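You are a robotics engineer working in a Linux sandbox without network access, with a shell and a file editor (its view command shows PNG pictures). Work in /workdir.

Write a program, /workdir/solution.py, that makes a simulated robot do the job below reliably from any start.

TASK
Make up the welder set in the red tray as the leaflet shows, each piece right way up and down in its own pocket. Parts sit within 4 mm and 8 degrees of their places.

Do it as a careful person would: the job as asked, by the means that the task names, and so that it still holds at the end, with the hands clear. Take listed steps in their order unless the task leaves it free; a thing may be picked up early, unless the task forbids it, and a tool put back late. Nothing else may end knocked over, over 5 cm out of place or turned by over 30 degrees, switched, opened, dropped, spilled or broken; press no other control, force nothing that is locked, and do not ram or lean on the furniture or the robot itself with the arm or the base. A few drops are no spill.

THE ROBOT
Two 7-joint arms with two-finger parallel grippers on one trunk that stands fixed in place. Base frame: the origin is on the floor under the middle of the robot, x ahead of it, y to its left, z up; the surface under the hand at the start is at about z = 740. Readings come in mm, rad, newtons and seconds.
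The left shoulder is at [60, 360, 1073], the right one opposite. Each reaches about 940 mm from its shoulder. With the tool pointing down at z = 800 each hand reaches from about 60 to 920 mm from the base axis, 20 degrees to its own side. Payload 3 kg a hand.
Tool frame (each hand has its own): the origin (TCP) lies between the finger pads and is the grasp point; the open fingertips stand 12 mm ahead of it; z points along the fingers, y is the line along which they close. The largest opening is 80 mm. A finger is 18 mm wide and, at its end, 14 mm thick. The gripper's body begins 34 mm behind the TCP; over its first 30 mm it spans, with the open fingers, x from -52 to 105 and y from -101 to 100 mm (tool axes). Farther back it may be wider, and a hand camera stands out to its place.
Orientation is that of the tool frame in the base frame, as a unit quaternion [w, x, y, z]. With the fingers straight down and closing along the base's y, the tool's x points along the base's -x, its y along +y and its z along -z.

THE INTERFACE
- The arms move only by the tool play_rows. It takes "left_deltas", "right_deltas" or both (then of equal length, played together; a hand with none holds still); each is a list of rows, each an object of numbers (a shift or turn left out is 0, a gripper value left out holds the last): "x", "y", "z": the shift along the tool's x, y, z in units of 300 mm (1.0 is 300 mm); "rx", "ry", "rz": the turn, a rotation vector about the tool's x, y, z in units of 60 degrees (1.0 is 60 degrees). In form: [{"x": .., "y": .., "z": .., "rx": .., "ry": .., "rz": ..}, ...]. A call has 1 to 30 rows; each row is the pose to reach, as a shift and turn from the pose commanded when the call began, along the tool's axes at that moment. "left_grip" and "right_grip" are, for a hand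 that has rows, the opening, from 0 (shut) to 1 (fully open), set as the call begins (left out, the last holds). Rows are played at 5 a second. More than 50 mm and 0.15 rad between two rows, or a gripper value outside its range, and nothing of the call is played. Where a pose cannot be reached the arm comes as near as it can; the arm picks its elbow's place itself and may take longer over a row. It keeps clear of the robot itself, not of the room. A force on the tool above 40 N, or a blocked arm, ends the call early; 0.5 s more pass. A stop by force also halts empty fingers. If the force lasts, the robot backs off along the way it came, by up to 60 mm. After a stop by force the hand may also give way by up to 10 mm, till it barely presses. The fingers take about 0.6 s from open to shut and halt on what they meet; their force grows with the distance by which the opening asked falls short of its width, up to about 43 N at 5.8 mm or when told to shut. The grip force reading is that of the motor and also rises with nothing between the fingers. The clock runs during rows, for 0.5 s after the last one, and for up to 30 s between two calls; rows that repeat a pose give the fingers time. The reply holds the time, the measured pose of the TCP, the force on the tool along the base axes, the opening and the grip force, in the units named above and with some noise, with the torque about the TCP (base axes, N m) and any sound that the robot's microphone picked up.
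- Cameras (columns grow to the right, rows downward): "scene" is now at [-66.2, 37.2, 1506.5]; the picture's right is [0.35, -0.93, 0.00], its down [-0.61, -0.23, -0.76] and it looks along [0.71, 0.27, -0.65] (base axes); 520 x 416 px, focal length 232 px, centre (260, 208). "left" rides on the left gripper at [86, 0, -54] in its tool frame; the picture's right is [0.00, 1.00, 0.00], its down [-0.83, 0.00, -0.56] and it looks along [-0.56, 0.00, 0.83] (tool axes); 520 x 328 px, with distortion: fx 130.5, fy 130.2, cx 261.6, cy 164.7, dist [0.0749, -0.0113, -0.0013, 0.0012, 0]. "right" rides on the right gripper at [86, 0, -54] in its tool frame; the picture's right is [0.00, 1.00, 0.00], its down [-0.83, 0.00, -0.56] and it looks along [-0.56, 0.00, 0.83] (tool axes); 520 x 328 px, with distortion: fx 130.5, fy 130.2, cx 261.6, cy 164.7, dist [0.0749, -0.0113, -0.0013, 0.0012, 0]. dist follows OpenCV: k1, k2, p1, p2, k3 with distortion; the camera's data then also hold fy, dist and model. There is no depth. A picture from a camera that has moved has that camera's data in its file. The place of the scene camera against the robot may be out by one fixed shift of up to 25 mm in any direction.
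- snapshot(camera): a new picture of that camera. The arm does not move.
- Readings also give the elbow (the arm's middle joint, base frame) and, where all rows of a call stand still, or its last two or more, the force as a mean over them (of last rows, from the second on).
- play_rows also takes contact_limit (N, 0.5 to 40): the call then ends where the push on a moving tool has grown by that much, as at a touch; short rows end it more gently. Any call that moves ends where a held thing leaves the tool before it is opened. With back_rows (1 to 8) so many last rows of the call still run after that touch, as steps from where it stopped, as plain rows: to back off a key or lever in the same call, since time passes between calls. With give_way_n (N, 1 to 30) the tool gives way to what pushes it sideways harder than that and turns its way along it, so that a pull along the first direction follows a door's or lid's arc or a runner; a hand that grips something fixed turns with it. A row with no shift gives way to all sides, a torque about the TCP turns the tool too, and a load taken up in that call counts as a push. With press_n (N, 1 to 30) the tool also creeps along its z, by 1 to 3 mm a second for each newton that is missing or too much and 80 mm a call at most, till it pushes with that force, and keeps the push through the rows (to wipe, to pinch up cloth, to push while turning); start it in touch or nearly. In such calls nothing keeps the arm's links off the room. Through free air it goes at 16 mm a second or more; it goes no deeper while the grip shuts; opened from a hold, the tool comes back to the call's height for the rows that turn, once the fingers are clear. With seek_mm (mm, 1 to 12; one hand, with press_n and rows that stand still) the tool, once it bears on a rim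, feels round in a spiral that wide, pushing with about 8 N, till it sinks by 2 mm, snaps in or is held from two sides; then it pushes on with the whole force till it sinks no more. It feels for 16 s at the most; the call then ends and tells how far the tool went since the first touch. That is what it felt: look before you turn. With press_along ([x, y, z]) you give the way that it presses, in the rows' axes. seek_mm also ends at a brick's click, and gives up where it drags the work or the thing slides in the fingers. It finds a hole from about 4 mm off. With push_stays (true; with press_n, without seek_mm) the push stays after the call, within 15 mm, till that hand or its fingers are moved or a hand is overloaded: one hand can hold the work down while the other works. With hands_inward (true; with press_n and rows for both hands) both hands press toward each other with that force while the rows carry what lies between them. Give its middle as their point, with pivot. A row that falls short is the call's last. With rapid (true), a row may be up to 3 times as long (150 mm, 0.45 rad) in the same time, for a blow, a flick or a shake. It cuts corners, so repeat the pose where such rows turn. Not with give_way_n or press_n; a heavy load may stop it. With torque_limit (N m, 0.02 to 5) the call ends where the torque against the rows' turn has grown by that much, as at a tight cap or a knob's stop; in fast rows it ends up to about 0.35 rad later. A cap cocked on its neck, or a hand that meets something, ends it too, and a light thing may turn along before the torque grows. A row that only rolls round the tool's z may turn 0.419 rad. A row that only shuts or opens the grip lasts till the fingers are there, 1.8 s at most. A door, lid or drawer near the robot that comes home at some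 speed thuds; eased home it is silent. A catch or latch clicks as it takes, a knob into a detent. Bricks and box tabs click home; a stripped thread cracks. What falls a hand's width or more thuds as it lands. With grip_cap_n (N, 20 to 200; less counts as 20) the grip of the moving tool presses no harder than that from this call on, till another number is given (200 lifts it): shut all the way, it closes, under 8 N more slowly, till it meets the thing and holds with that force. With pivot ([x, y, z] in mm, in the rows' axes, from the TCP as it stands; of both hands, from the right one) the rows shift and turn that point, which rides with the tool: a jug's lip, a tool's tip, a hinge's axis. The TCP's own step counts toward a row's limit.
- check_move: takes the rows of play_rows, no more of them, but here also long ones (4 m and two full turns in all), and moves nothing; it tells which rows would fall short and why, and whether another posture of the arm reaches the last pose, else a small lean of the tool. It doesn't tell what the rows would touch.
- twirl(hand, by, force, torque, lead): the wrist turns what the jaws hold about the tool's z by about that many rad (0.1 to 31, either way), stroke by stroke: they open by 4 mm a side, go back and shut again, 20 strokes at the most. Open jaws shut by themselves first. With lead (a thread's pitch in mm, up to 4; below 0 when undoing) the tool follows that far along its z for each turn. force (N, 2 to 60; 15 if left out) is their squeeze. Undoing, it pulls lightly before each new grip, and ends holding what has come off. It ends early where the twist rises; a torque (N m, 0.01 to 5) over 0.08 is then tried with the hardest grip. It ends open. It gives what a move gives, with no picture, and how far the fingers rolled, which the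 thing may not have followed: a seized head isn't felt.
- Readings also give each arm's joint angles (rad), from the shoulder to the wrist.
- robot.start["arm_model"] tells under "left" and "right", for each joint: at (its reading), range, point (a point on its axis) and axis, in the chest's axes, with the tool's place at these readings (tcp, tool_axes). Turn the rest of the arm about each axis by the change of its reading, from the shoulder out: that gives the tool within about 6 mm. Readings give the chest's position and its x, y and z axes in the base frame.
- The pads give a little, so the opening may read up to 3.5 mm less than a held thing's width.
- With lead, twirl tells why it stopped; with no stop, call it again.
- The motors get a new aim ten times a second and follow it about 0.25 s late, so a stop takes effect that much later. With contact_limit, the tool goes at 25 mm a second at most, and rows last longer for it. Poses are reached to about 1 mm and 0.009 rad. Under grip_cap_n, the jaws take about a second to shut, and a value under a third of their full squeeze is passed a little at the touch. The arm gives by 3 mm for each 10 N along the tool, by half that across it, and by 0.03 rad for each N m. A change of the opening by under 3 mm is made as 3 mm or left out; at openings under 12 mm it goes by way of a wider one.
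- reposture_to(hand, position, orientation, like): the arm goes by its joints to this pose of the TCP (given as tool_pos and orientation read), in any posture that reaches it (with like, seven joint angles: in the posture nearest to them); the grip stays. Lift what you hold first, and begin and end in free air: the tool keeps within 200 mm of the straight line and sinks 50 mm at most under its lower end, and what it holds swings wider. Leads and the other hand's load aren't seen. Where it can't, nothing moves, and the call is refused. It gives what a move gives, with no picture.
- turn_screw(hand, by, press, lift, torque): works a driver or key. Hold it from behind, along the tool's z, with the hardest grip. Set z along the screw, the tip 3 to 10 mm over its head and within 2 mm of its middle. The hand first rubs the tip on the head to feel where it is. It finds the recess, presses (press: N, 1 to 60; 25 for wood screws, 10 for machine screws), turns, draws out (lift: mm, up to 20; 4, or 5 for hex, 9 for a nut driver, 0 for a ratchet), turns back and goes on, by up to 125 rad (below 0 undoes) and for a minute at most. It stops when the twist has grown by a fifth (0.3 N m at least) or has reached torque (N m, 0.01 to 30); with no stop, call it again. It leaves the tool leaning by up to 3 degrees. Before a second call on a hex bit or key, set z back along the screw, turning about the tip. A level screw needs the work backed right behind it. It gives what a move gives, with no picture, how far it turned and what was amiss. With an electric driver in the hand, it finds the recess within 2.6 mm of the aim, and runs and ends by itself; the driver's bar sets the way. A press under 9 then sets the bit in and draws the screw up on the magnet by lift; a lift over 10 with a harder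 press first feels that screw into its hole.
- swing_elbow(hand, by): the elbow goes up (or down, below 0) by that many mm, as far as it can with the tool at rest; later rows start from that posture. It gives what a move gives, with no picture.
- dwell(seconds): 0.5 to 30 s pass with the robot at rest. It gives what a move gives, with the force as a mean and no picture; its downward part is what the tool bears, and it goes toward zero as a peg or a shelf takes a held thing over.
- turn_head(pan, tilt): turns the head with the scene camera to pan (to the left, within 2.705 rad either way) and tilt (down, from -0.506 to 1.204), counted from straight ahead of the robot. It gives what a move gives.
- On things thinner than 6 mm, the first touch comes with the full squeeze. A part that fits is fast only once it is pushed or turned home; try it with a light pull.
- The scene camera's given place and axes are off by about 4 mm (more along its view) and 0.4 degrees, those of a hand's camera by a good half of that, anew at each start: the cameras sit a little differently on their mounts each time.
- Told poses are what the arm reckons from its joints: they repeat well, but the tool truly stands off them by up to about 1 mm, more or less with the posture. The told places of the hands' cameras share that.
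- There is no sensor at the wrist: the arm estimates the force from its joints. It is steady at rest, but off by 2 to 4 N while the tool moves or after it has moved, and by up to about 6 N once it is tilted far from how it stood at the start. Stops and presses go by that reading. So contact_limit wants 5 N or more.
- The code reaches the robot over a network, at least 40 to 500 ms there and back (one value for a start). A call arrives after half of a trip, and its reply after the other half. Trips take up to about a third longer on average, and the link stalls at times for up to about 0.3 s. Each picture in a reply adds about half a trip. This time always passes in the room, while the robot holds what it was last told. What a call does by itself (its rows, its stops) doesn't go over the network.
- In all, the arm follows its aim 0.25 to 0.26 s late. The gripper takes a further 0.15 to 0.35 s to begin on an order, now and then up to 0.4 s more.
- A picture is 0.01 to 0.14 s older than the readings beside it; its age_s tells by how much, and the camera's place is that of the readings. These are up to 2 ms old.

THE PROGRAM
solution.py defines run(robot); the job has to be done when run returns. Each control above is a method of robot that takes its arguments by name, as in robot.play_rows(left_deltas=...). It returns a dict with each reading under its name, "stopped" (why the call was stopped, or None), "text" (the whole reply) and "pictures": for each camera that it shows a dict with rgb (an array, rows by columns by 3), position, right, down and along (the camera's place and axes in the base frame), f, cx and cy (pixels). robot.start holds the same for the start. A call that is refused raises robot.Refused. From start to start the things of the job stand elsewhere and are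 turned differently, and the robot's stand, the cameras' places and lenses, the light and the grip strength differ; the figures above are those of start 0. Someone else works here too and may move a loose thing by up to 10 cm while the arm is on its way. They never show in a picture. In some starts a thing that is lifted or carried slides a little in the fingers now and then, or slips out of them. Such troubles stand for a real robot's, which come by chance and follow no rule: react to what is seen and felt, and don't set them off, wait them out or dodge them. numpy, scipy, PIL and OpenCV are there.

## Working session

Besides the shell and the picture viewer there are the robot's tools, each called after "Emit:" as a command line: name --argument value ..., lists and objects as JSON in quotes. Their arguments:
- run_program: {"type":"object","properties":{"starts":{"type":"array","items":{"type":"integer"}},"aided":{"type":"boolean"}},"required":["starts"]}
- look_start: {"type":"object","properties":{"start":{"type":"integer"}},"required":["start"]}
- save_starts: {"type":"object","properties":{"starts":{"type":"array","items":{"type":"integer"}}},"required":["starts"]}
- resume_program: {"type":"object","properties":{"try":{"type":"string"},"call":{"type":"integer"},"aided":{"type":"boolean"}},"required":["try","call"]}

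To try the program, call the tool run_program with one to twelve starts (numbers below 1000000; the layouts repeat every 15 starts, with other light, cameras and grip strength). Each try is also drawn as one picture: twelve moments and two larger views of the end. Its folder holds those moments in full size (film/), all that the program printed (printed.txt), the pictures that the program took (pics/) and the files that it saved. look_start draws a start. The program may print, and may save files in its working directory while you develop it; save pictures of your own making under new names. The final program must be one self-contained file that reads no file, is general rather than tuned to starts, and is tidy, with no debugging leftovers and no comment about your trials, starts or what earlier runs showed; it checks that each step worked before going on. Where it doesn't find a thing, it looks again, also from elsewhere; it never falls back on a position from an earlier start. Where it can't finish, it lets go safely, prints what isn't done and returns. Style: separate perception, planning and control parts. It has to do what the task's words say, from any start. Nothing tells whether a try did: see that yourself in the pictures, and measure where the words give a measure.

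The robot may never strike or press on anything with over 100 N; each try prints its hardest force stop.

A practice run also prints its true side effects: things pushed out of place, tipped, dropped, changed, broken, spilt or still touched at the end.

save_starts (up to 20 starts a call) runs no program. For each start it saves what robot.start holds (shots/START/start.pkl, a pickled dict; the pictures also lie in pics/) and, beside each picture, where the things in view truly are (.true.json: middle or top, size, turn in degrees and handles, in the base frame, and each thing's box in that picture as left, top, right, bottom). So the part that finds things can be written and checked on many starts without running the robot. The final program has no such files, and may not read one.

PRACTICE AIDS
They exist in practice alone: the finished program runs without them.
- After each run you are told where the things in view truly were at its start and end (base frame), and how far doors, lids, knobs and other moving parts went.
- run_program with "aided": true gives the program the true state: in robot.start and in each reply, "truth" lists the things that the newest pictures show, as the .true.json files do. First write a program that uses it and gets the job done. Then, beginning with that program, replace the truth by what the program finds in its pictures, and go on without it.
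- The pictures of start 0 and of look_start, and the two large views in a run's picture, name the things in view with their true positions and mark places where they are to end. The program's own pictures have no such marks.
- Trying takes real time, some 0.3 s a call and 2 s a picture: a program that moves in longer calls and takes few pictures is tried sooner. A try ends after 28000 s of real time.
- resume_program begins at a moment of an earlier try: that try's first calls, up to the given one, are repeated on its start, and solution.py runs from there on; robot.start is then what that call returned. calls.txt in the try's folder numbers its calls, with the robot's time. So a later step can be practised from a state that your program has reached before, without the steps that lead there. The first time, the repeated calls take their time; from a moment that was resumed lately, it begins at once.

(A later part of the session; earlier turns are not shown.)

View /workdir/v/a.png

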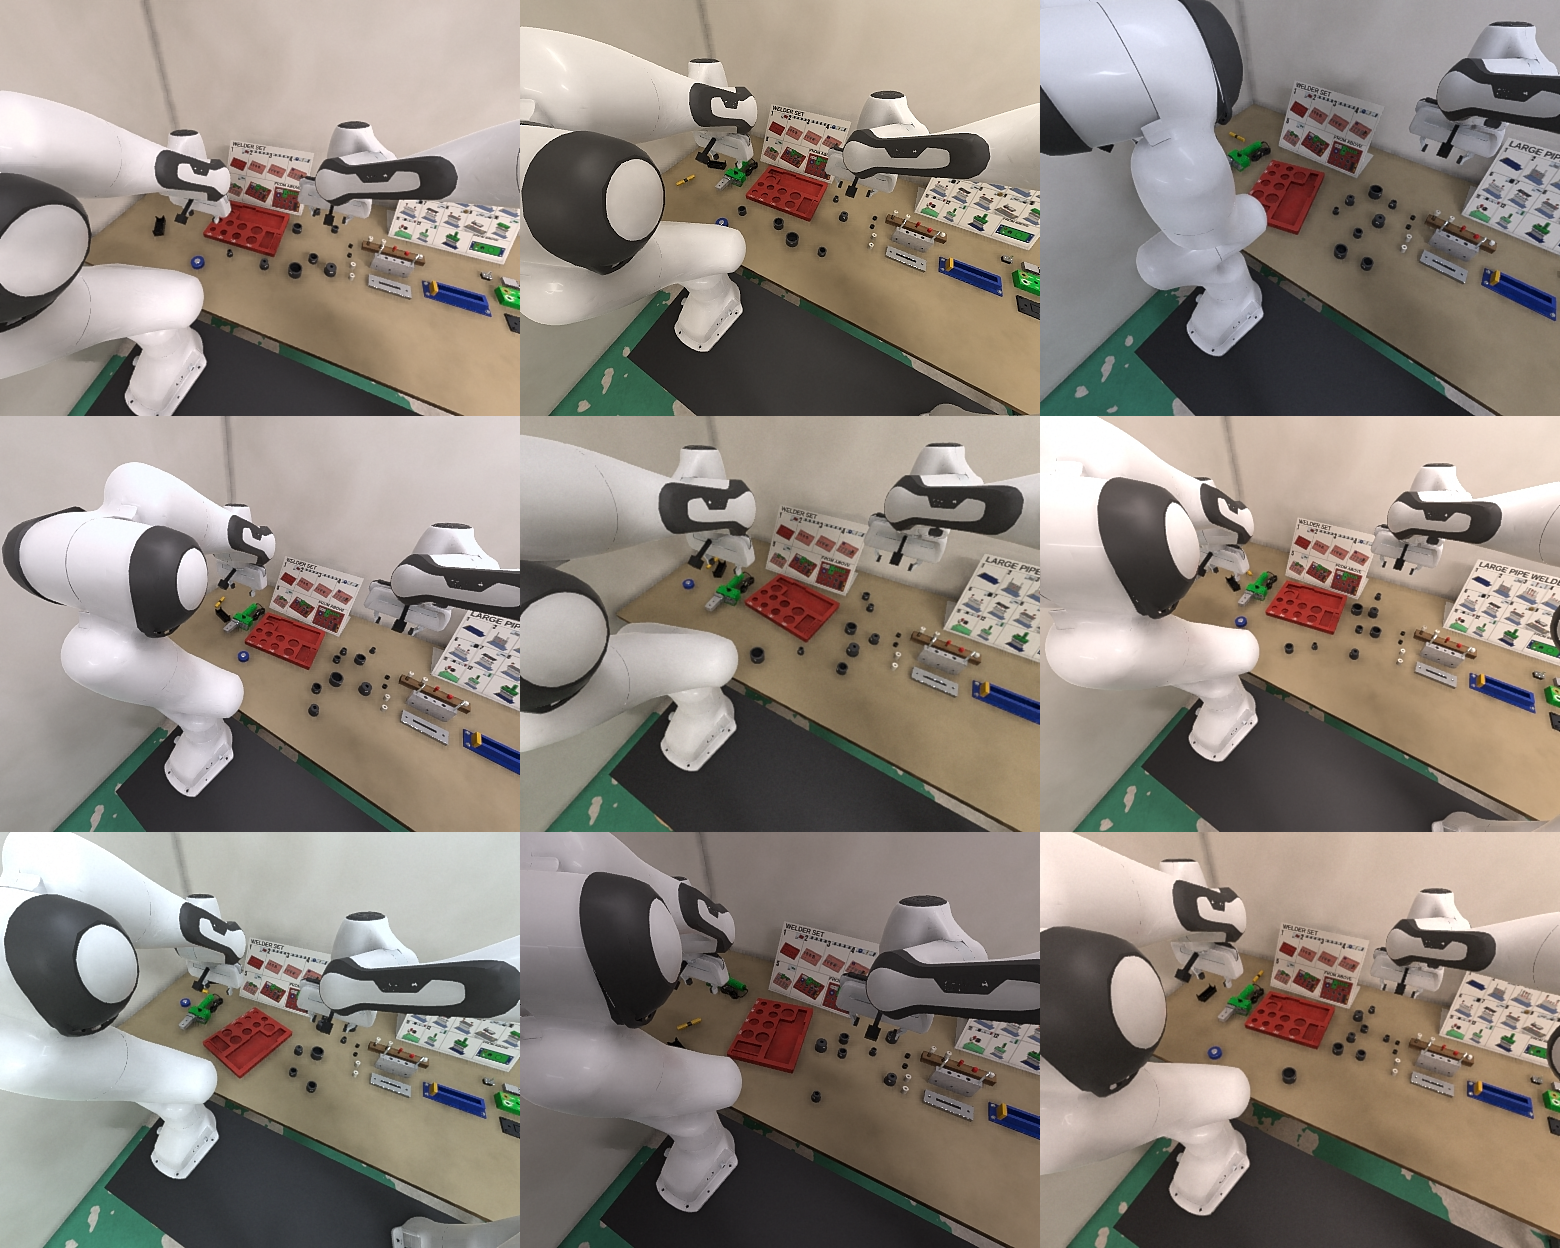

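View /workdir/v/b.png

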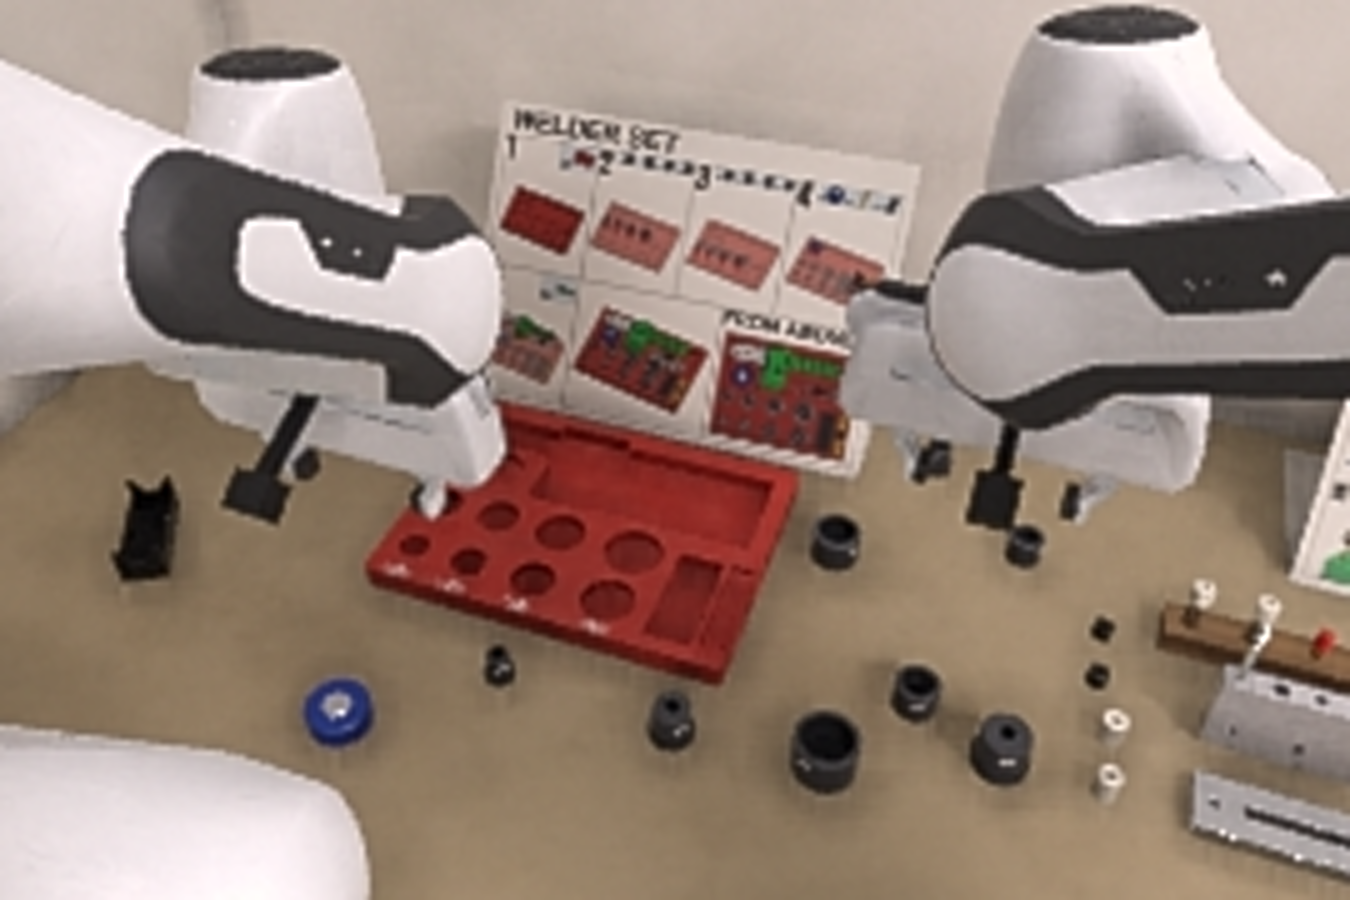

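```bash
mkdir -p /workdir/dev; cd /workdir; cat > dev/base.py <<'E'
import numpy as np, cv2, pickle
from scipy.spatial.transform import Rotation as Rot
DOWN=np.diag([-1.,1,-1])
def rz(a): return Rot.from_euler('z',a,degrees=True).as_matrix()
def ry(a): return Rot.from_euler('y',a,degrees=True).as_matrix()
def rx(a): return Rot.from_euler('x',a,degrees=True).as_matrix()
CAM=np.array([86.,0,-54])
class Bot:
    def __init__(s,robot):
        s.r=robot; s.last=robot.start; s.log=[]
    def pose(s,h):
        q=s.last[h+'_orientation']
        return np.array(s.last[h+'_tool_pos'],float),Rot.from_quat([q[1],q[2],q[3],q[0]]).as_matrix()
    def move(s,h,p,R,grip=None,step=45,astep=0.14,**kw):
        while True:
            p0,R0=s.pose(h)
            d=R0.T@(np.asarray(p,float)-p0); rv=Rot.from_matrix(R0.T@R).as_rotvec()
            n=max(1,int(np.ceil(max(np.linalg.norm(d)/step,np.linalg.norm(rv)/astep))))
            rows=[dict(zip(['x','y','z','rx','ry','rz'],map(float,np.r_[d*k/n/300,rv*k/n/(np.pi/3)]))) for k in range(1,min(n,30)+1)]
            a={h+'_deltas':rows}
            if grip is not None: a[h+'_grip']=grip
            s.last=s.r.play_rows(**a,**kw)
            if s.last['stopped']: print('STOP',s.last['stopped'])
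            if n<=30 or s.last['stopped']: break
        p1,R1=s.pose(h)
        print(h,'to',np.round(p,1),'err',np.round(p1-p,1),round(np.degrees(np.linalg.norm(Rot.from_matrix(R1.T@R).as_rotvec())),2),'pics',list(s.last.get('pictures',{})),s.last['clock'],s.last[h+'_joint angles'])
        return s.last
    def cam_to(s,h,c,R): return s.move(h,np.asarray(c,float)-R@CAM,R)
    def snap(s,c,tag=''):
        r=s.r.snapshot(camera=c); s.log.append((tag,c,r['pictures'][c],{k:v for k,v in r.items() if k!='pictures'})); return r
    def save(s): pickle.dump(s.log,open('log.pkl','wb'))
E
cat > dev/e1.py <<'E'
def run(robot):
    b=Bot(robot)
    r=b.move('right',[450,-200,1050],DOWN)
    print(r['text'])
    b.move('left',[450,380,1000],DOWN)
    R=ry(-30)@DOWN
    b.cam_to('left',[560,380,980],R); r=b.snap('left'); print(r['text'])
    b.snap('scene')
    b.cam_to('left',[620,380,930],R); b.snap('left')
    R=ry(34)@DOWN
    b.move('left',[560,380,1000],DOWN)
    b.cam_to('left',[620,371,960],R); b.snap('left')
    b.cam_to('left',[620,371,910],R); b.snap('left')
    b.snap('scene')
    b.save()
E
cat dev/base.py dev/e1.py > solution.py
```

```text
(no output)
```

Emit:
run_program --starts '[0]' --aided true

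```text
start 0: the program ran to its end; ended at 17 s after 13 calls; force stops 0; side effects: none; picture: runs/003_start0/film.png
truly, at the start (base frame, mm): moulded set tray middle [610.0, 371.0, 752.0], turned -89.0 degrees; twenty millimetre socket die middle [726.0, -5.0, 754.0], turned 95.0 degrees; twenty millimetre spigot die middle [435.0, 377.0, 755.0], turned -40.0 degrees; twenty-five millimetre socket die middle [528.0, 54.0, 755.0], turned -78.0 degrees; twenty-five millimetre spigot die middle [817.0, 91.0, 756.0], turned 130.0 degrees; thirty-two millimetre socket die middle [666.0, 155.0, 756.0], turned -28.0 degrees; thirty-two millimetre spigot die middle [433.0, 227.0, 757.0], turned -45.0 degrees; forty millimetre socket die middle [447.0, 108.0, 758.0], turned -118.0 degrees; forty millimetre spigot die middle [499.0, -17.0, 759.0], turned 162.0 degrees; tested pipe welder middle [743.0, 669.0, 768.0], turned -1.0 degrees; welder stand middle [456.0, 745.0, 759.0], turned -58.0 degrees; wax marker middle [785.0, 796.0, 748.0], turned -86.0 degrees; round tape measure middle [350.0, 475.0, 751.0], turned -47.0 degrees; ceramic spacer middle [500.0, -95.0, 752.0], turned -90.0 degrees; ceramic spacer middle [552.0, -95.0, 752.0], turned -90.0 degrees; short spacer middle [605.0, -80.0, 747.0], turned -90.0 degrees
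truly, at the end (base frame, mm): moulded set tray middle [610.0, 371.0, 752.0], turned -89.0 degrees; twenty millimetre socket die middle [726.0, -5.0, 754.0], turned 95.0 degrees; twenty millimetre spigot die middle [435.0, 377.0, 755.0], turned -40.0 degrees; twenty-five millimetre socket die middle [528.0, 54.0, 755.0], turned -78.0 degrees; twenty-five millimetre spigot die middle [817.0, 91.0, 756.0], turned 130.0 degrees; thirty-two millimetre socket die middle [666.0, 155.0, 756.0], turned -28.0 degrees; thirty-two millimetre spigot die middle [433.0, 227.0, 757.0], turned -45.0 degrees; forty millimetre socket die middle [447.0, 108.0, 758.0], turned -118.0 degrees; forty millimetre spigot die middle [499.0, -17.0, 759.0], turned 162.0 degrees; tested pipe welder middle [743.0, 669.0, 768.0], turned -1.0 degrees; wax marker middle [785.0, 796.0, 748.0], turned -86.0 degrees; round tape measure middle [350.0, 475.0, 751.0], turned -47.0 degrees; leaflet middle [859.0, 373.0, 873.0], turned -88.0 degrees; heat shield middle [510.0, -225.0, 747.0], turned -90.0 degrees; large heating plate middle [585.0, -225.0, 805.0], turned -90.0 degrees; ceramic spacer middle [500.0, -95.0, 752.0], turned -90.0 degrees
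right to [ 450 -200 1050] err [-0.7 -0.3 -0.2] 0.28 pics [] 1.9 [0.471, -0.361, -0.08, 2.512, -0.031, 0.988, 0.412]
clock: 1.9
left_tool_pos: [378.1, 424.8, 995.1]
left_orientation: [0.0, 0.0, 1.0, -0.001]
left_contact_force: [0.0, -1.4, -0.3]
left_moment: [0.1, 0.14, 0.1]
left_opening: 80.0
left_finger_force: 0.0
left_joint angles: [-0.23, -0.613, 0.031, 2.861, 0.026, 0.892, -0.22]
left_elbow: [-50.0, 331.9, 1379.1]
right_tool_pos: [449.3, -200.3, 1049.8]
right_orientation: [0.001, -0.001, 1.0, 0.002]
right_contact_force: [-0.1, 1.7, 0.2]
right_moment: [-0.2, -0.01, 0.24]
right_opening: 80.0
right_finger_force: 0.0
right_joint angles: [0.471, -0.361, -0.08, 2.512, -0.031, 0.988, 0.412]
right_elbow: [32.1, -382.1, 1398.1]
right joints allow a turn about the tool's z of: [1.745, -4.887]
chest position: [-0.2, 0.1, 1072.8]
chest axes: [[1.0, 0.0, 0.0001], [0.0, 1.0, -0.0001], [-0.0001, 0.0001, 1.0]]
head pan, tilt: [0.363, 0.707]
left to [ 450  380 1000] err [-0.2 -0.7 -0.9] 0.23 pics [] 3.2 [-0.171, -0.382, 0.124, 2.667, 0.059, 0.857, -0.094]
left to [661.5 380.  976.2] err [ 0.3 -0.1  2.3] 0.23 pics [] 5.1 [-0.162, 0.148, 0.127, 2.356, 0.014, 0.115, -0.058]
taken
left to [721.5 380.  926.2] err [0.  1.5 0.8] 0.37 pics [] 8.5 [-0.101, 0.396, 0.063, 2.15, -0.049, 0.066, 0.002]
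left to [ 560  380 1000] err [ 0.6 -0.5 -0.7] 0.23 pics [] 11.6 [-0.136, -0.047, 0.098, 2.325, 0.005, 0.866, -0.04]
left to [661.1 371.  867.1] err [ 0.3 -0.6 -0.1] 0.26 pics [] 13.5 [-0.079, 0.787, 0.086, 1.391, -0.059, 1.56, 0.016]
left to [661.1 371.  817.1] err [-0.7  0.4 -0.2] 0.37 pics [] 16.1 [-0.073, 0.864, 0.079, 1.391, -0.066, 1.485, 0.021]
```

```bash
cd /workdir; ls -R runs/003_start0; cat runs/003_start0/calls.txt; python3 -c "
import cv2,pickle,numpy as np
L=pickle.load(open('runs/003_start0/log.pkl','rb'))
for i,(t,c,p,r) in enumerate(L):
    im=p['rgb'][...,::-1]
    if c!='scene': im=im[::-1,::-1]
    cv2.imwrite(f'v/{i}.png',cv2.resize(im,None,fx=3,fy=3,interpolation=cv2.INTER_CUBIC)); print(r.keys())
print(r.get('truth'))
"
```

```text
runs/003_start0:
calls.txt
film
film.png
log.pkl
pics
printed.txt
solution.py

runs/003_start0/film:
00_0s.png
01_0s.png
02_5s.png
03_5s.png
04_6s.png
05_6s.png
06_12s.png
07_12s.png
08_17s.png
09_17s.png
10_17s.png
11_17s.png

runs/003_start0/pics:
000_left.json
000_left.png
000_right.json
000_right.png
000_scene.json
000_scene.png
005_left.json
005_left.png
006_scene.json
006_scene.png
008_left.json
008_left.png
012_left.json
012_left.png
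014_left.json
014_left.png
015_scene.json
015_scene.png
1 1.9 s play_rows
2 3.2 s play_rows
3 5.1 s play_rows
4 5.5 s snapshot
5 6.2 s snapshot
6 8.5 s play_rows
7 8.9 s snapshot
8 11.6 s play_rows
9 13.5 s play_rows
10 13.9 s snapshot
11 16.1 s play_rows
12 16.5 s snapshot
13 17.1 s snapshot
dict_keys(['stopped', 'text', 'taken', 'truth'])
dict_keys(['stopped', 'text', 'taken', 'truth'])
dict_keys(['stopped', 'text', 'taken', 'truth'])
dict_keys(['stopped', 'text', 'taken', 'truth'])
dict_keys(['stopped', 'text', 'taken', 'truth'])
dict_keys(['stopped', 'text', 'taken', 'truth'])
[{'name': 'moulded set tray', 'centre': [610.0, 371.0, 752.0], 'size': [330.0, 250.0, 24.0], 'yaw': -89.0, 'tilt': 0, 'foot_top_z': [740.0, 764.0]}, {'name': 'twenty millimetre socket die', 'centre': [726.0, -5.0, 754.0], 'size': [32.0, 32.0, 28.0], 'yaw': 95.0, 'tilt': 0, 'foot_top_z': [740.0, 768.0]}, {'name': 'twenty millimetre spigot die', 'centre': [435.0, 377.0, 755.0], 'size': [26.0, 26.0, 30.0], 'yaw': -40.0, 'tilt': 0, 'foot_top_z': [740.0, 770.0]}, {'name': 'twenty-five millimetre socket die', 'centre': [528.0, 54.0, 755.0], 'size': [37.0, 37.0, 30.0], 'yaw': -78.0, 'tilt': 0, 'foot_top_z': [740.0, 770.0]}, {'name': 'twenty-five millimetre spigot die', 'centre': [817.0, 91.0, 756.0], 'size': [31.0, 31.0, 32.0], 'yaw': 130.0, 'tilt': 0, 'foot_top_z': [740.0, 772.0]}, {'name': 'thirty-two millimetre socket die', 'centre': [666.0, 155.0, 756.0], 'size': [44.0, 44.0, 33.0], 'yaw': -28.0, 'tilt': 0, 'foot_top_z': [740.0, 773.0]}, {'name': 'thirty-two millimetre spigot die', 'centre': [433.0, 227.0, 757.0], 'size': [38.0, 38.0, 35.0], 'yaw': -45.0, 'tilt': 0, 'foot_top_z': [740.0, 775.0]}, {'name': 'forty millimetre socket die', 'centre': [447.0, 108.0, 758.0], 'size': [52.0, 52.0, 36.0], 'yaw':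 -118.0, 'tilt': 0, 'foot_top_z': [740.0, 776.0]}, {'name': 'forty millimetre spigot die', 'centre': [499.0, -17.0, 759.0], 'size': [46.0, 46.0, 38.0], 'yaw': 162.0, 'tilt': 0, 'foot_top_z': [740.0, 778.0]}, {'name': 'tested pipe welder', 'centre': [743.0, 669.0, 768.0], 'size': [289.0, 104.0, 56.0], 'yaw': -1.0, 'tilt': 0, 'foot_top_z': [740.0, 796.0]}, {'name': 'wax marker', 'centre': [785.0, 796.0, 748.0], 'size': [16.0, 98.0, 16.0], 'yaw': -86.0, 'tilt': 0, 'foot_top_z': [740.0, 756.0]}, {'name': 'round tape measure', 'centre': [350.0, 475.0, 751.0], 'size': [52.0, 52.0, 22.0], 'yaw': -47.0, 'tilt': 0, 'foot_top_z': [740.0, 762.0]}, {'name': 'leaflet', 'centre': [859.0, 373.0, 873.0], 'size': [420.0, 193.0, 265.0], 'yaw': -88.0, 'tilt': 0, 'foot_top_z': [740.0, 1005.0]}, {'name': 'heat shield', 'centre': [510.0, -225.0, 747.0], 'size': [140.0, 48.0, 15.0], 'yaw': -90.0, 'tilt': 0, 'foot_top_z': [740.0, 755.0]}, {'name': 'large heating plate', 'centre': [585.0, -225.0, 805.0], 'size': [132.0, 20.0, 130.0], 'yaw': -90.0, 'tilt': 0, 'foot_top_z': [740.0, 869.0]}, {'name': 'ceramic spacer', 'centre': [500.0, -95.0, 752.0], 'size': [18.0, 17.0, 24.0], 'yaw': -90.0, 'tilt': 0, 'foot_top_z': [740.0, 764.0]}]
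```

View /workdir/runs/003_start0/film.png

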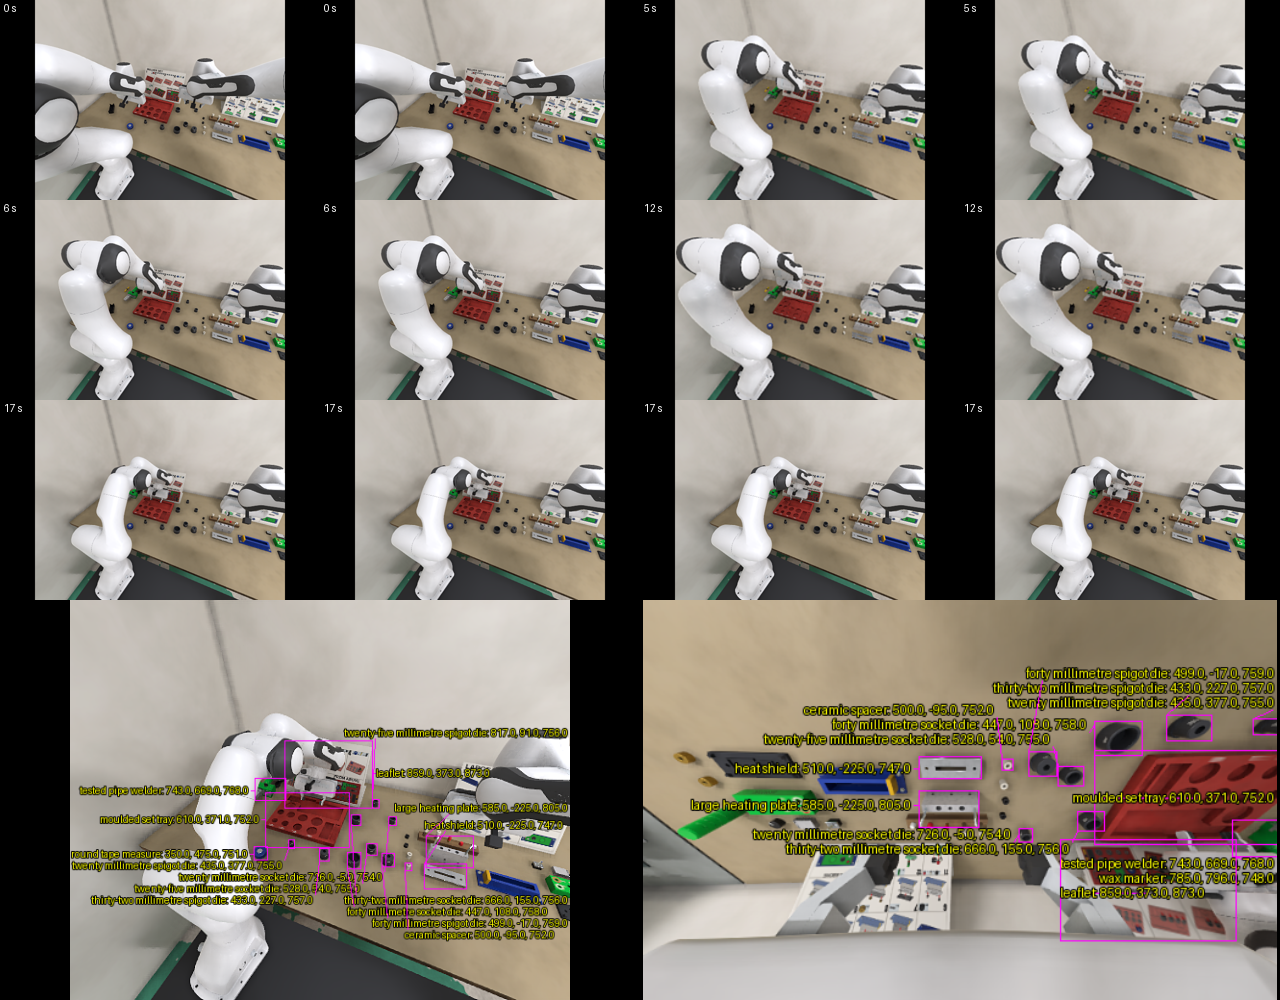

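View /workdir/v/2.png

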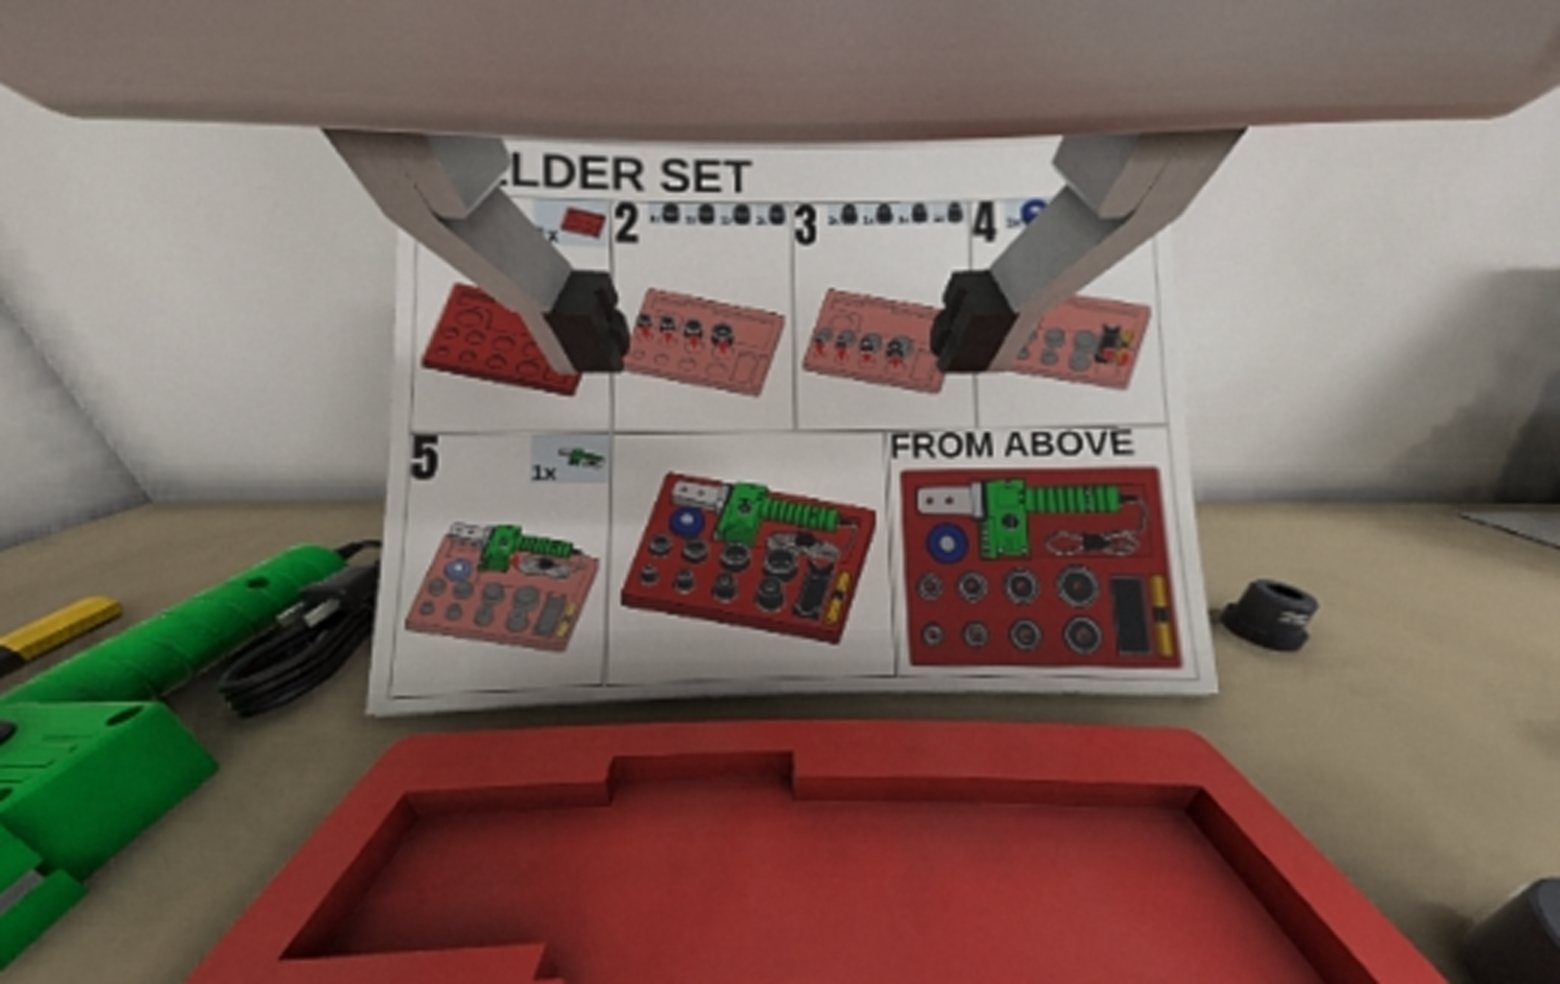

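View /workdir/v/4.png

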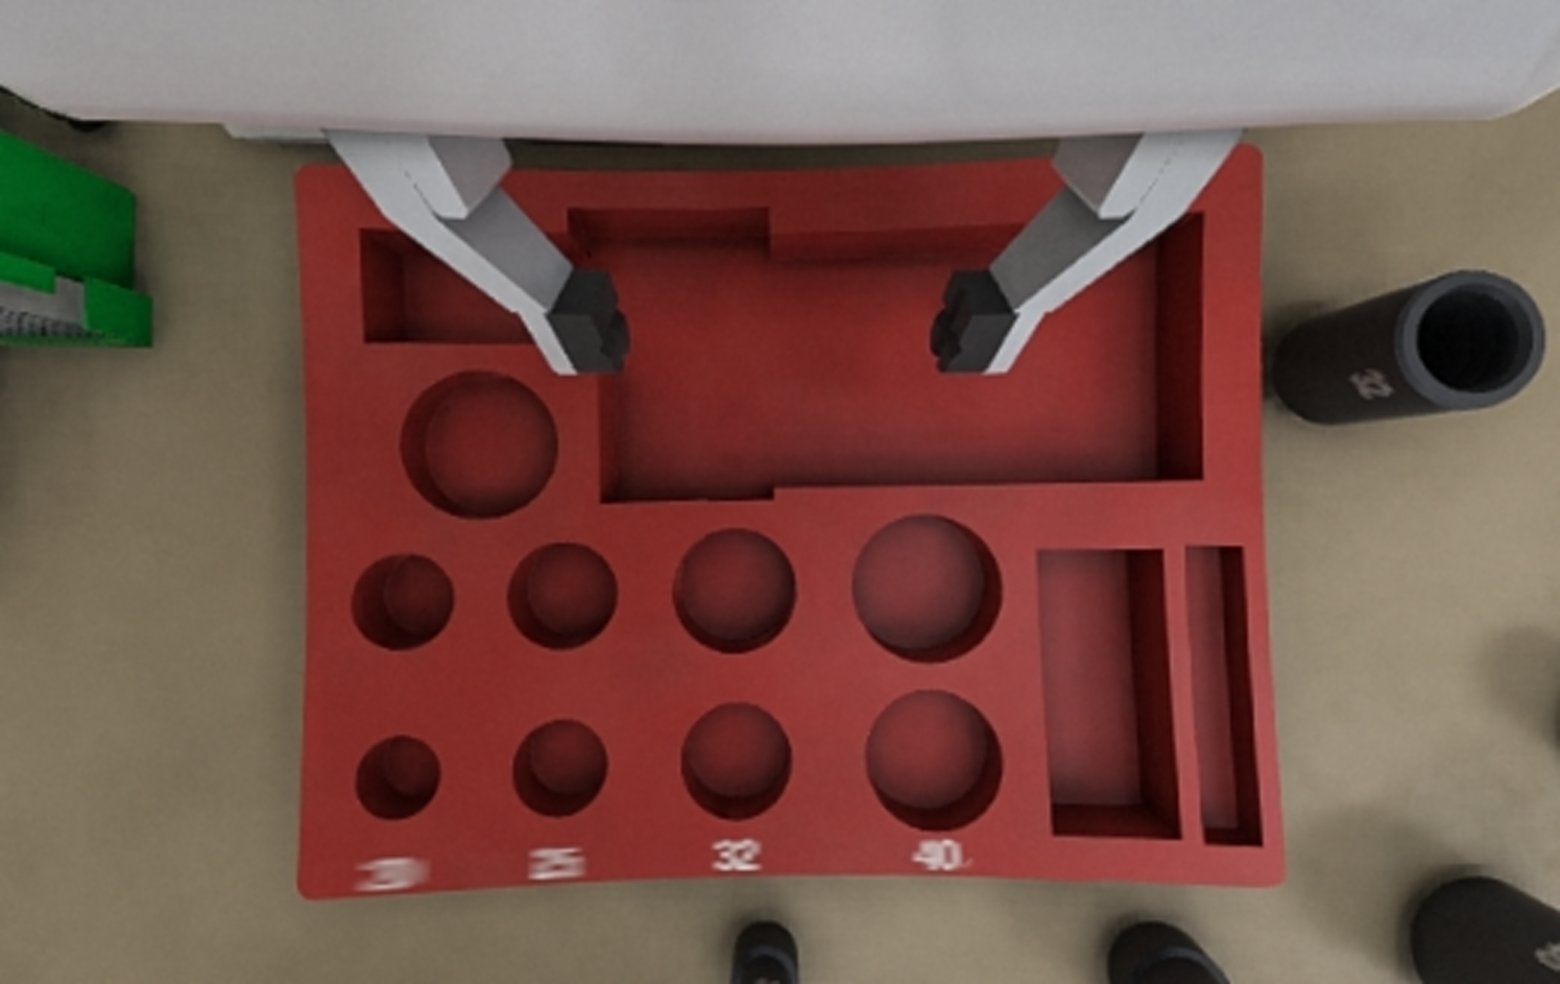

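```bash
cd /workdir; cat > dev/e2.py <<'E'
def run(robot):
    b=Bot(robot)
    b.move('right',[450,-250,1050],DOWN)
    b.move('left',[500,380,1000],DOWN,grip=1)
    # leaflet
    R=ry(-35)@DOWN
    for c in [[720,480,1010],[720,380,1010],[720,280,1010],[690,250,930],[690,370,930],[690,490,930]]:
        b.cam_to('left',c,R); b.snap('left','leaf')
    R=ry(-25)@DOWN
    for c in [[700,370,900],[700,250,900]]:
        b.cam_to('left',c,R); b.snap('left','leaf')
    b.move('left',[600,380,950],DOWN)
    def around(name,p,yaws,h=30,off=45):
        for y in yaws:
            R=rz(y)@DOWN
            t=np.array(p,float)+[0,0,h]+rz(y)@[off,0,0]
            b.move('left',t,R); b.snap('left',name)
    b.move('left',[600,660,900],DOWN)
    for y,tilt,c in [(0,34,[700,669,950]),(90,34,[700,669,950]),(90,34,[640,669,900]),(90,34,[720,669,920]),(90,34,[800,669,920]),(90,0,[720,540,900]),(0,0,[540,669,900])]:
        R=rz(y)@ry(tilt)@DOWN
        b.cam_to('left',c,R); b.snap('left','welder')
    b.move('left',[456,745,880],DOWN)
    around('stand',[456,745,778],[0,32,77,122],off=10,h=25)
    around('stand',[456,745,778],[122,32],off=86,h=25)
    b.move('left',[400,600,880],DOWN)
    around('tape',[350,475,762],[0,45,90],off=20,h=25)
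    around('tape',[350,475,762],[90],off=86,h=25)
    b.move('left',[600,750,900],DOWN)
    b.move('left',[740,800,860],rz(45)@DOWN)
    around('marker',[785,810,790],[45,90],off=20,h=20)
    b.move('left',[600,750,950],DOWN)
    b.move('left',[450,227,900],DOWN)
    around('sp32',[433,227,775],[0,-45,-90],off=0,h=25)
    around('so40',[447,108,776],[-90,-45,0],off=0,h=25)
    b.save()
E
cat dev/base.py dev/e2.py > solution.py
cat > dev/mont.py <<'E'
import cv2,pickle,numpy as np,sys
L=pickle.load(open(sys.argv[1]+'/log.pkl','rb'))
idx=[int(a) for a in sys.argv[4:]]; sc=float(sys.argv[2]); nc=int(sys.argv[3])
ims=[]
for i in idx:
    t,c,p,r=L[i][:4]
    im=p['rgb'][...,::-1]
    if c!='scene': im=im[::-1,::-1]
    im=cv2.resize(im,None,fx=sc,fy=sc,interpolation=cv2.INTER_CUBIC)
    cv2.putText(im,f'{i} {t}',(5,20),0,.7,(0,255,255),2); ims.append(im)
while len(ims)%nc: ims.append(ims[0]*0)
cv2.imwrite('v/m.png',np.vstack([np.hstack(ims[i:i+nc]) for i in range(0,len(ims),nc)]))
print(len(L),[l[0] for l in L])
E
```

```text
(no output)
```

Emit:
run_program --starts '[0]' --aided true

```text
start 0: the program ran to its end; ended at 106 s after 76 calls; force stops 0; side effects: none; picture: runs/004_start0/film.png
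truly, at the start (base frame, mm): moulded set tray middle [610.0, 371.0, 752.0], turned -89.0 degrees; twenty millimetre socket die middle [726.0, -5.0, 754.0], turned 95.0 degrees; twenty millimetre spigot die middle [435.0, 377.0, 755.0], turned -40.0 degrees; twenty-five millimetre socket die middle [528.0, 54.0, 755.0], turned -78.0 degrees; twenty-five millimetre spigot die middle [817.0, 91.0, 756.0], turned 130.0 degrees; thirty-two millimetre socket die middle [666.0, 155.0, 756.0], turned -28.0 degrees; thirty-two millimetre spigot die middle [433.0, 227.0, 757.0], turned -45.0 degrees; forty millimetre socket die middle [447.0, 108.0, 758.0], turned -118.0 degrees; forty millimetre spigot die middle [499.0, -17.0, 759.0], turned 162.0 degrees; tested pipe welder middle [743.0, 669.0, 768.0], turned -1.0 degrees; welder stand middle [456.0, 745.0, 759.0], turned -58.0 degrees; wax marker middle [785.0, 796.0, 748.0], turned -86.0 degrees; round tape measure middle [350.0, 475.0, 751.0], turned -47.0 degrees; ceramic spacer middle [500.0, -95.0, 752.0], turned -90.0 degrees; ceramic spacer middle [552.0, -95.0, 752.0], turned -90.0 degrees; short spacer middle [605.0, -80.0, 747.0], turned -90.0 degrees
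truly, at the end (base frame, mm): moulded set tray middle [610.0, 371.0, 752.0], turned -89.0 degrees; twenty millimetre socket die middle [726.0, -5.0, 754.0], turned 95.0 degrees; twenty millimetre spigot die middle [435.0, 377.0, 755.0], turned -40.0 degrees; twenty-five millimetre socket die middle [528.0, 54.0, 755.0], turned -78.0 degrees; twenty-five millimetre spigot die middle [817.0, 91.0, 756.0], turned 130.0 degrees; thirty-two millimetre socket die middle [666.0, 155.0, 756.0], turned -28.0 degrees; thirty-two millimetre spigot die middle [433.0, 227.0, 757.0], turned -45.0 degrees; forty millimetre socket die middle [447.0, 108.0, 758.0], turned -118.0 degrees; forty millimetre spigot die middle [499.0, -17.0, 759.0], turned 162.0 degrees; tested pipe welder middle [743.0, 669.0, 768.0], turned -1.0 degrees; round tape measure middle [350.0, 475.0, 751.0], turned -47.0 degrees; ceramic spacer middle [500.0, -95.0, 752.0], turned -90.0 degrees; ceramic spacer middle [552.0, -95.0, 752.0], turned -90.0 degrees; short spacer middle [605.0, -80.0, 747.0], turned -90.0 degrees; short spacer middle [657.0, -80.0, 747.0], turned -90.0 degrees; heat shield middle [510.0, -225.0, 747.0], turned -90.0 degrees
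 -0.3] 0.26 pics [] 50.3 [-0.536, 0.51, -0.216, 2.159, 0.234, 0.494, -0.377]
left to [458.2 754.7 803. ] err [-0.   0.6 -0.3] 0.18 pics [] 53.0 [-0.386, 0.534, -0.37, 2.154, 0.384, 0.518, 0.298]
left to [450.7 753.5 803. ] err [-0.6  0.   0.1] 0.7 pics [] 55.8 [-0.229, 0.562, -0.525, 2.166, 0.529, 0.545, 0.988]
left to [410.4 817.9 803. ] err [ 1.6 -0.4 -0.1] 0.66 pics [] 57.7 [-0.382, 0.607, -0.515, 2.082, 0.546, 0.583, 0.834]
left to [528.9 790.6 803. ] err [ 0.4  1.3 -0.6] 0.42 pics [] 61.6 [-0.545, 0.668, -0.204, 1.861, 0.209, 0.628, -0.319]
left to [400 600 880] err [ 0.9 -1.4  0.7] 0.2 pics [] 64.2 [-0.445, -0.017, -0.166, 2.679, -0.01, 0.48, -0.6]
left to [370. 475. 787.] err [0.7 0.4 1.2] 0.41 pics [] 66.7 [-0.305, 0.161, -0.033, 2.902, 0.058, 0.082, -0.393]
left to [364.1 489.1 787. ] err [-0.8  0.4  0.1] 0.39 pics [] 69.5 [-0.209, 0.169, -0.11, 2.899, 0.323, 0.077, 0.14]
left to [350. 495. 787.] err [ 0.5 -0.3  0.4] 0.27 pics [] 73.0 [-0.047, 0.168, -0.236, 2.913, 0.555, 0.073, 0.737]
left to [350. 561. 787.] err [-0.5 -0.9 -0.3] 0.28 pics [] 75.0 [-0.168, 0.216, -0.311, 2.817, 0.499, 0.14, 0.602]
left to [600 750 900] err [-0.7  1.4  0.1] 0.38 pics [] 78.9 [-0.471, 0.56, -0.176, 1.735, 0.117, 0.86, -0.7]
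left to [740 800 860] err [-1.5 -0.2  0.3] 0.46 pics [] 81.7 [-0.517, 1.307, -0.204, 0.506, 0.208, 1.332, 0.171]
left to [799.1 824.1 810. ] err [-60.5 -24.5  50.6] 0.46 pics [] 82.8 [-0.515, 1.307, -0.204, 0.506, 0.208, 1.332, 0.171]
left to [785. 830. 810.] err [-46.4 -30.5  49. ] 43.7 pics [] 84.5 [-0.52, 1.325, -0.199, 0.478, 0.201, 1.342, 0.194]
left to [600 750 950] err [-0.7 -0.2  1.1] 0.23 pics [] 87.7 [-0.492, 0.482, -0.152, 1.719, 0.086, 0.948, -0.681]
left to [450 227 900] err [ 2.  -0.8 -1.5] 0.41 pics [] 91.2 [0.068, -0.073, 0.267, 2.677, 0.024, 0.536, 0.319]
left to [433. 227. 800.] err [-0.4 -0.3 -0.1] 0.16 pics [] 92.7 [0.105, 0.216, 0.195, 2.717, -0.188, 0.216, 0.482]
left to [433. 227. 800.] err [0.5 0.3 0.2] 0.41 pics [] 95.4 [-0.065, 0.227, 0.332, 2.709, -0.332, 0.232, -0.209]
left to [433. 227. 800.] err [ 0.1 -0.3 -0.2] 0.5 pics [] 98.2 [-0.243, 0.25, 0.482, 2.698, -0.454, 0.251, -0.901]
left to [447. 108. 801.] err [ 0.1  0.5 -0.1] 0.42 pics [] 100.3 [0.021, 0.368, 0.475, 2.489, -0.49, 0.361, -0.632]
left to [447. 108. 801.] err [0.5 0.  0.8] 0.31 pics [] 103.0 [0.185, 0.339, 0.333, 2.503, -0.335, 0.33, 0.03]
left to [447. 108. 801.] err [-0.4 -0.4 -0.2] 0.16 pics [] 105.7 [0.328, 0.326, 0.213, 2.506, -0.218, 0.325, 0.74]
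```

```bash
cd /workdir; python3 dev/mont.py runs/004_start0 1.8 2 0 1 2 3 4 6; cp v/m.png v/m1.png; python3 - <<'E'
import cv2,pickle
L=pickle.load(open('runs/004_start0/log.pkl','rb'))
im=L[3][2]['rgb'][::-1,::-1,::-1]
cv2.imwrite('v/m2.png',cv2.resize(im[70:260,100:420],None,fx=5,fy=5,interpolation=cv2.INTER_CUBIC))
E
```

```text
33 ['leaf', 'leaf', 'leaf', 'leaf', 'leaf', 'leaf', 'leaf', 'leaf', 'welder', 'welder', 'welder', 'welder', 'welder', 'welder', 'welder', 'stand', 'stand', 'stand', 'stand', 'stand', 'stand', 'tape', 'tape', 'tape', 'tape', 'marker', 'marker', 'sp32', 'sp32', 'sp32', 'so40', 'so40', 'so40']
```

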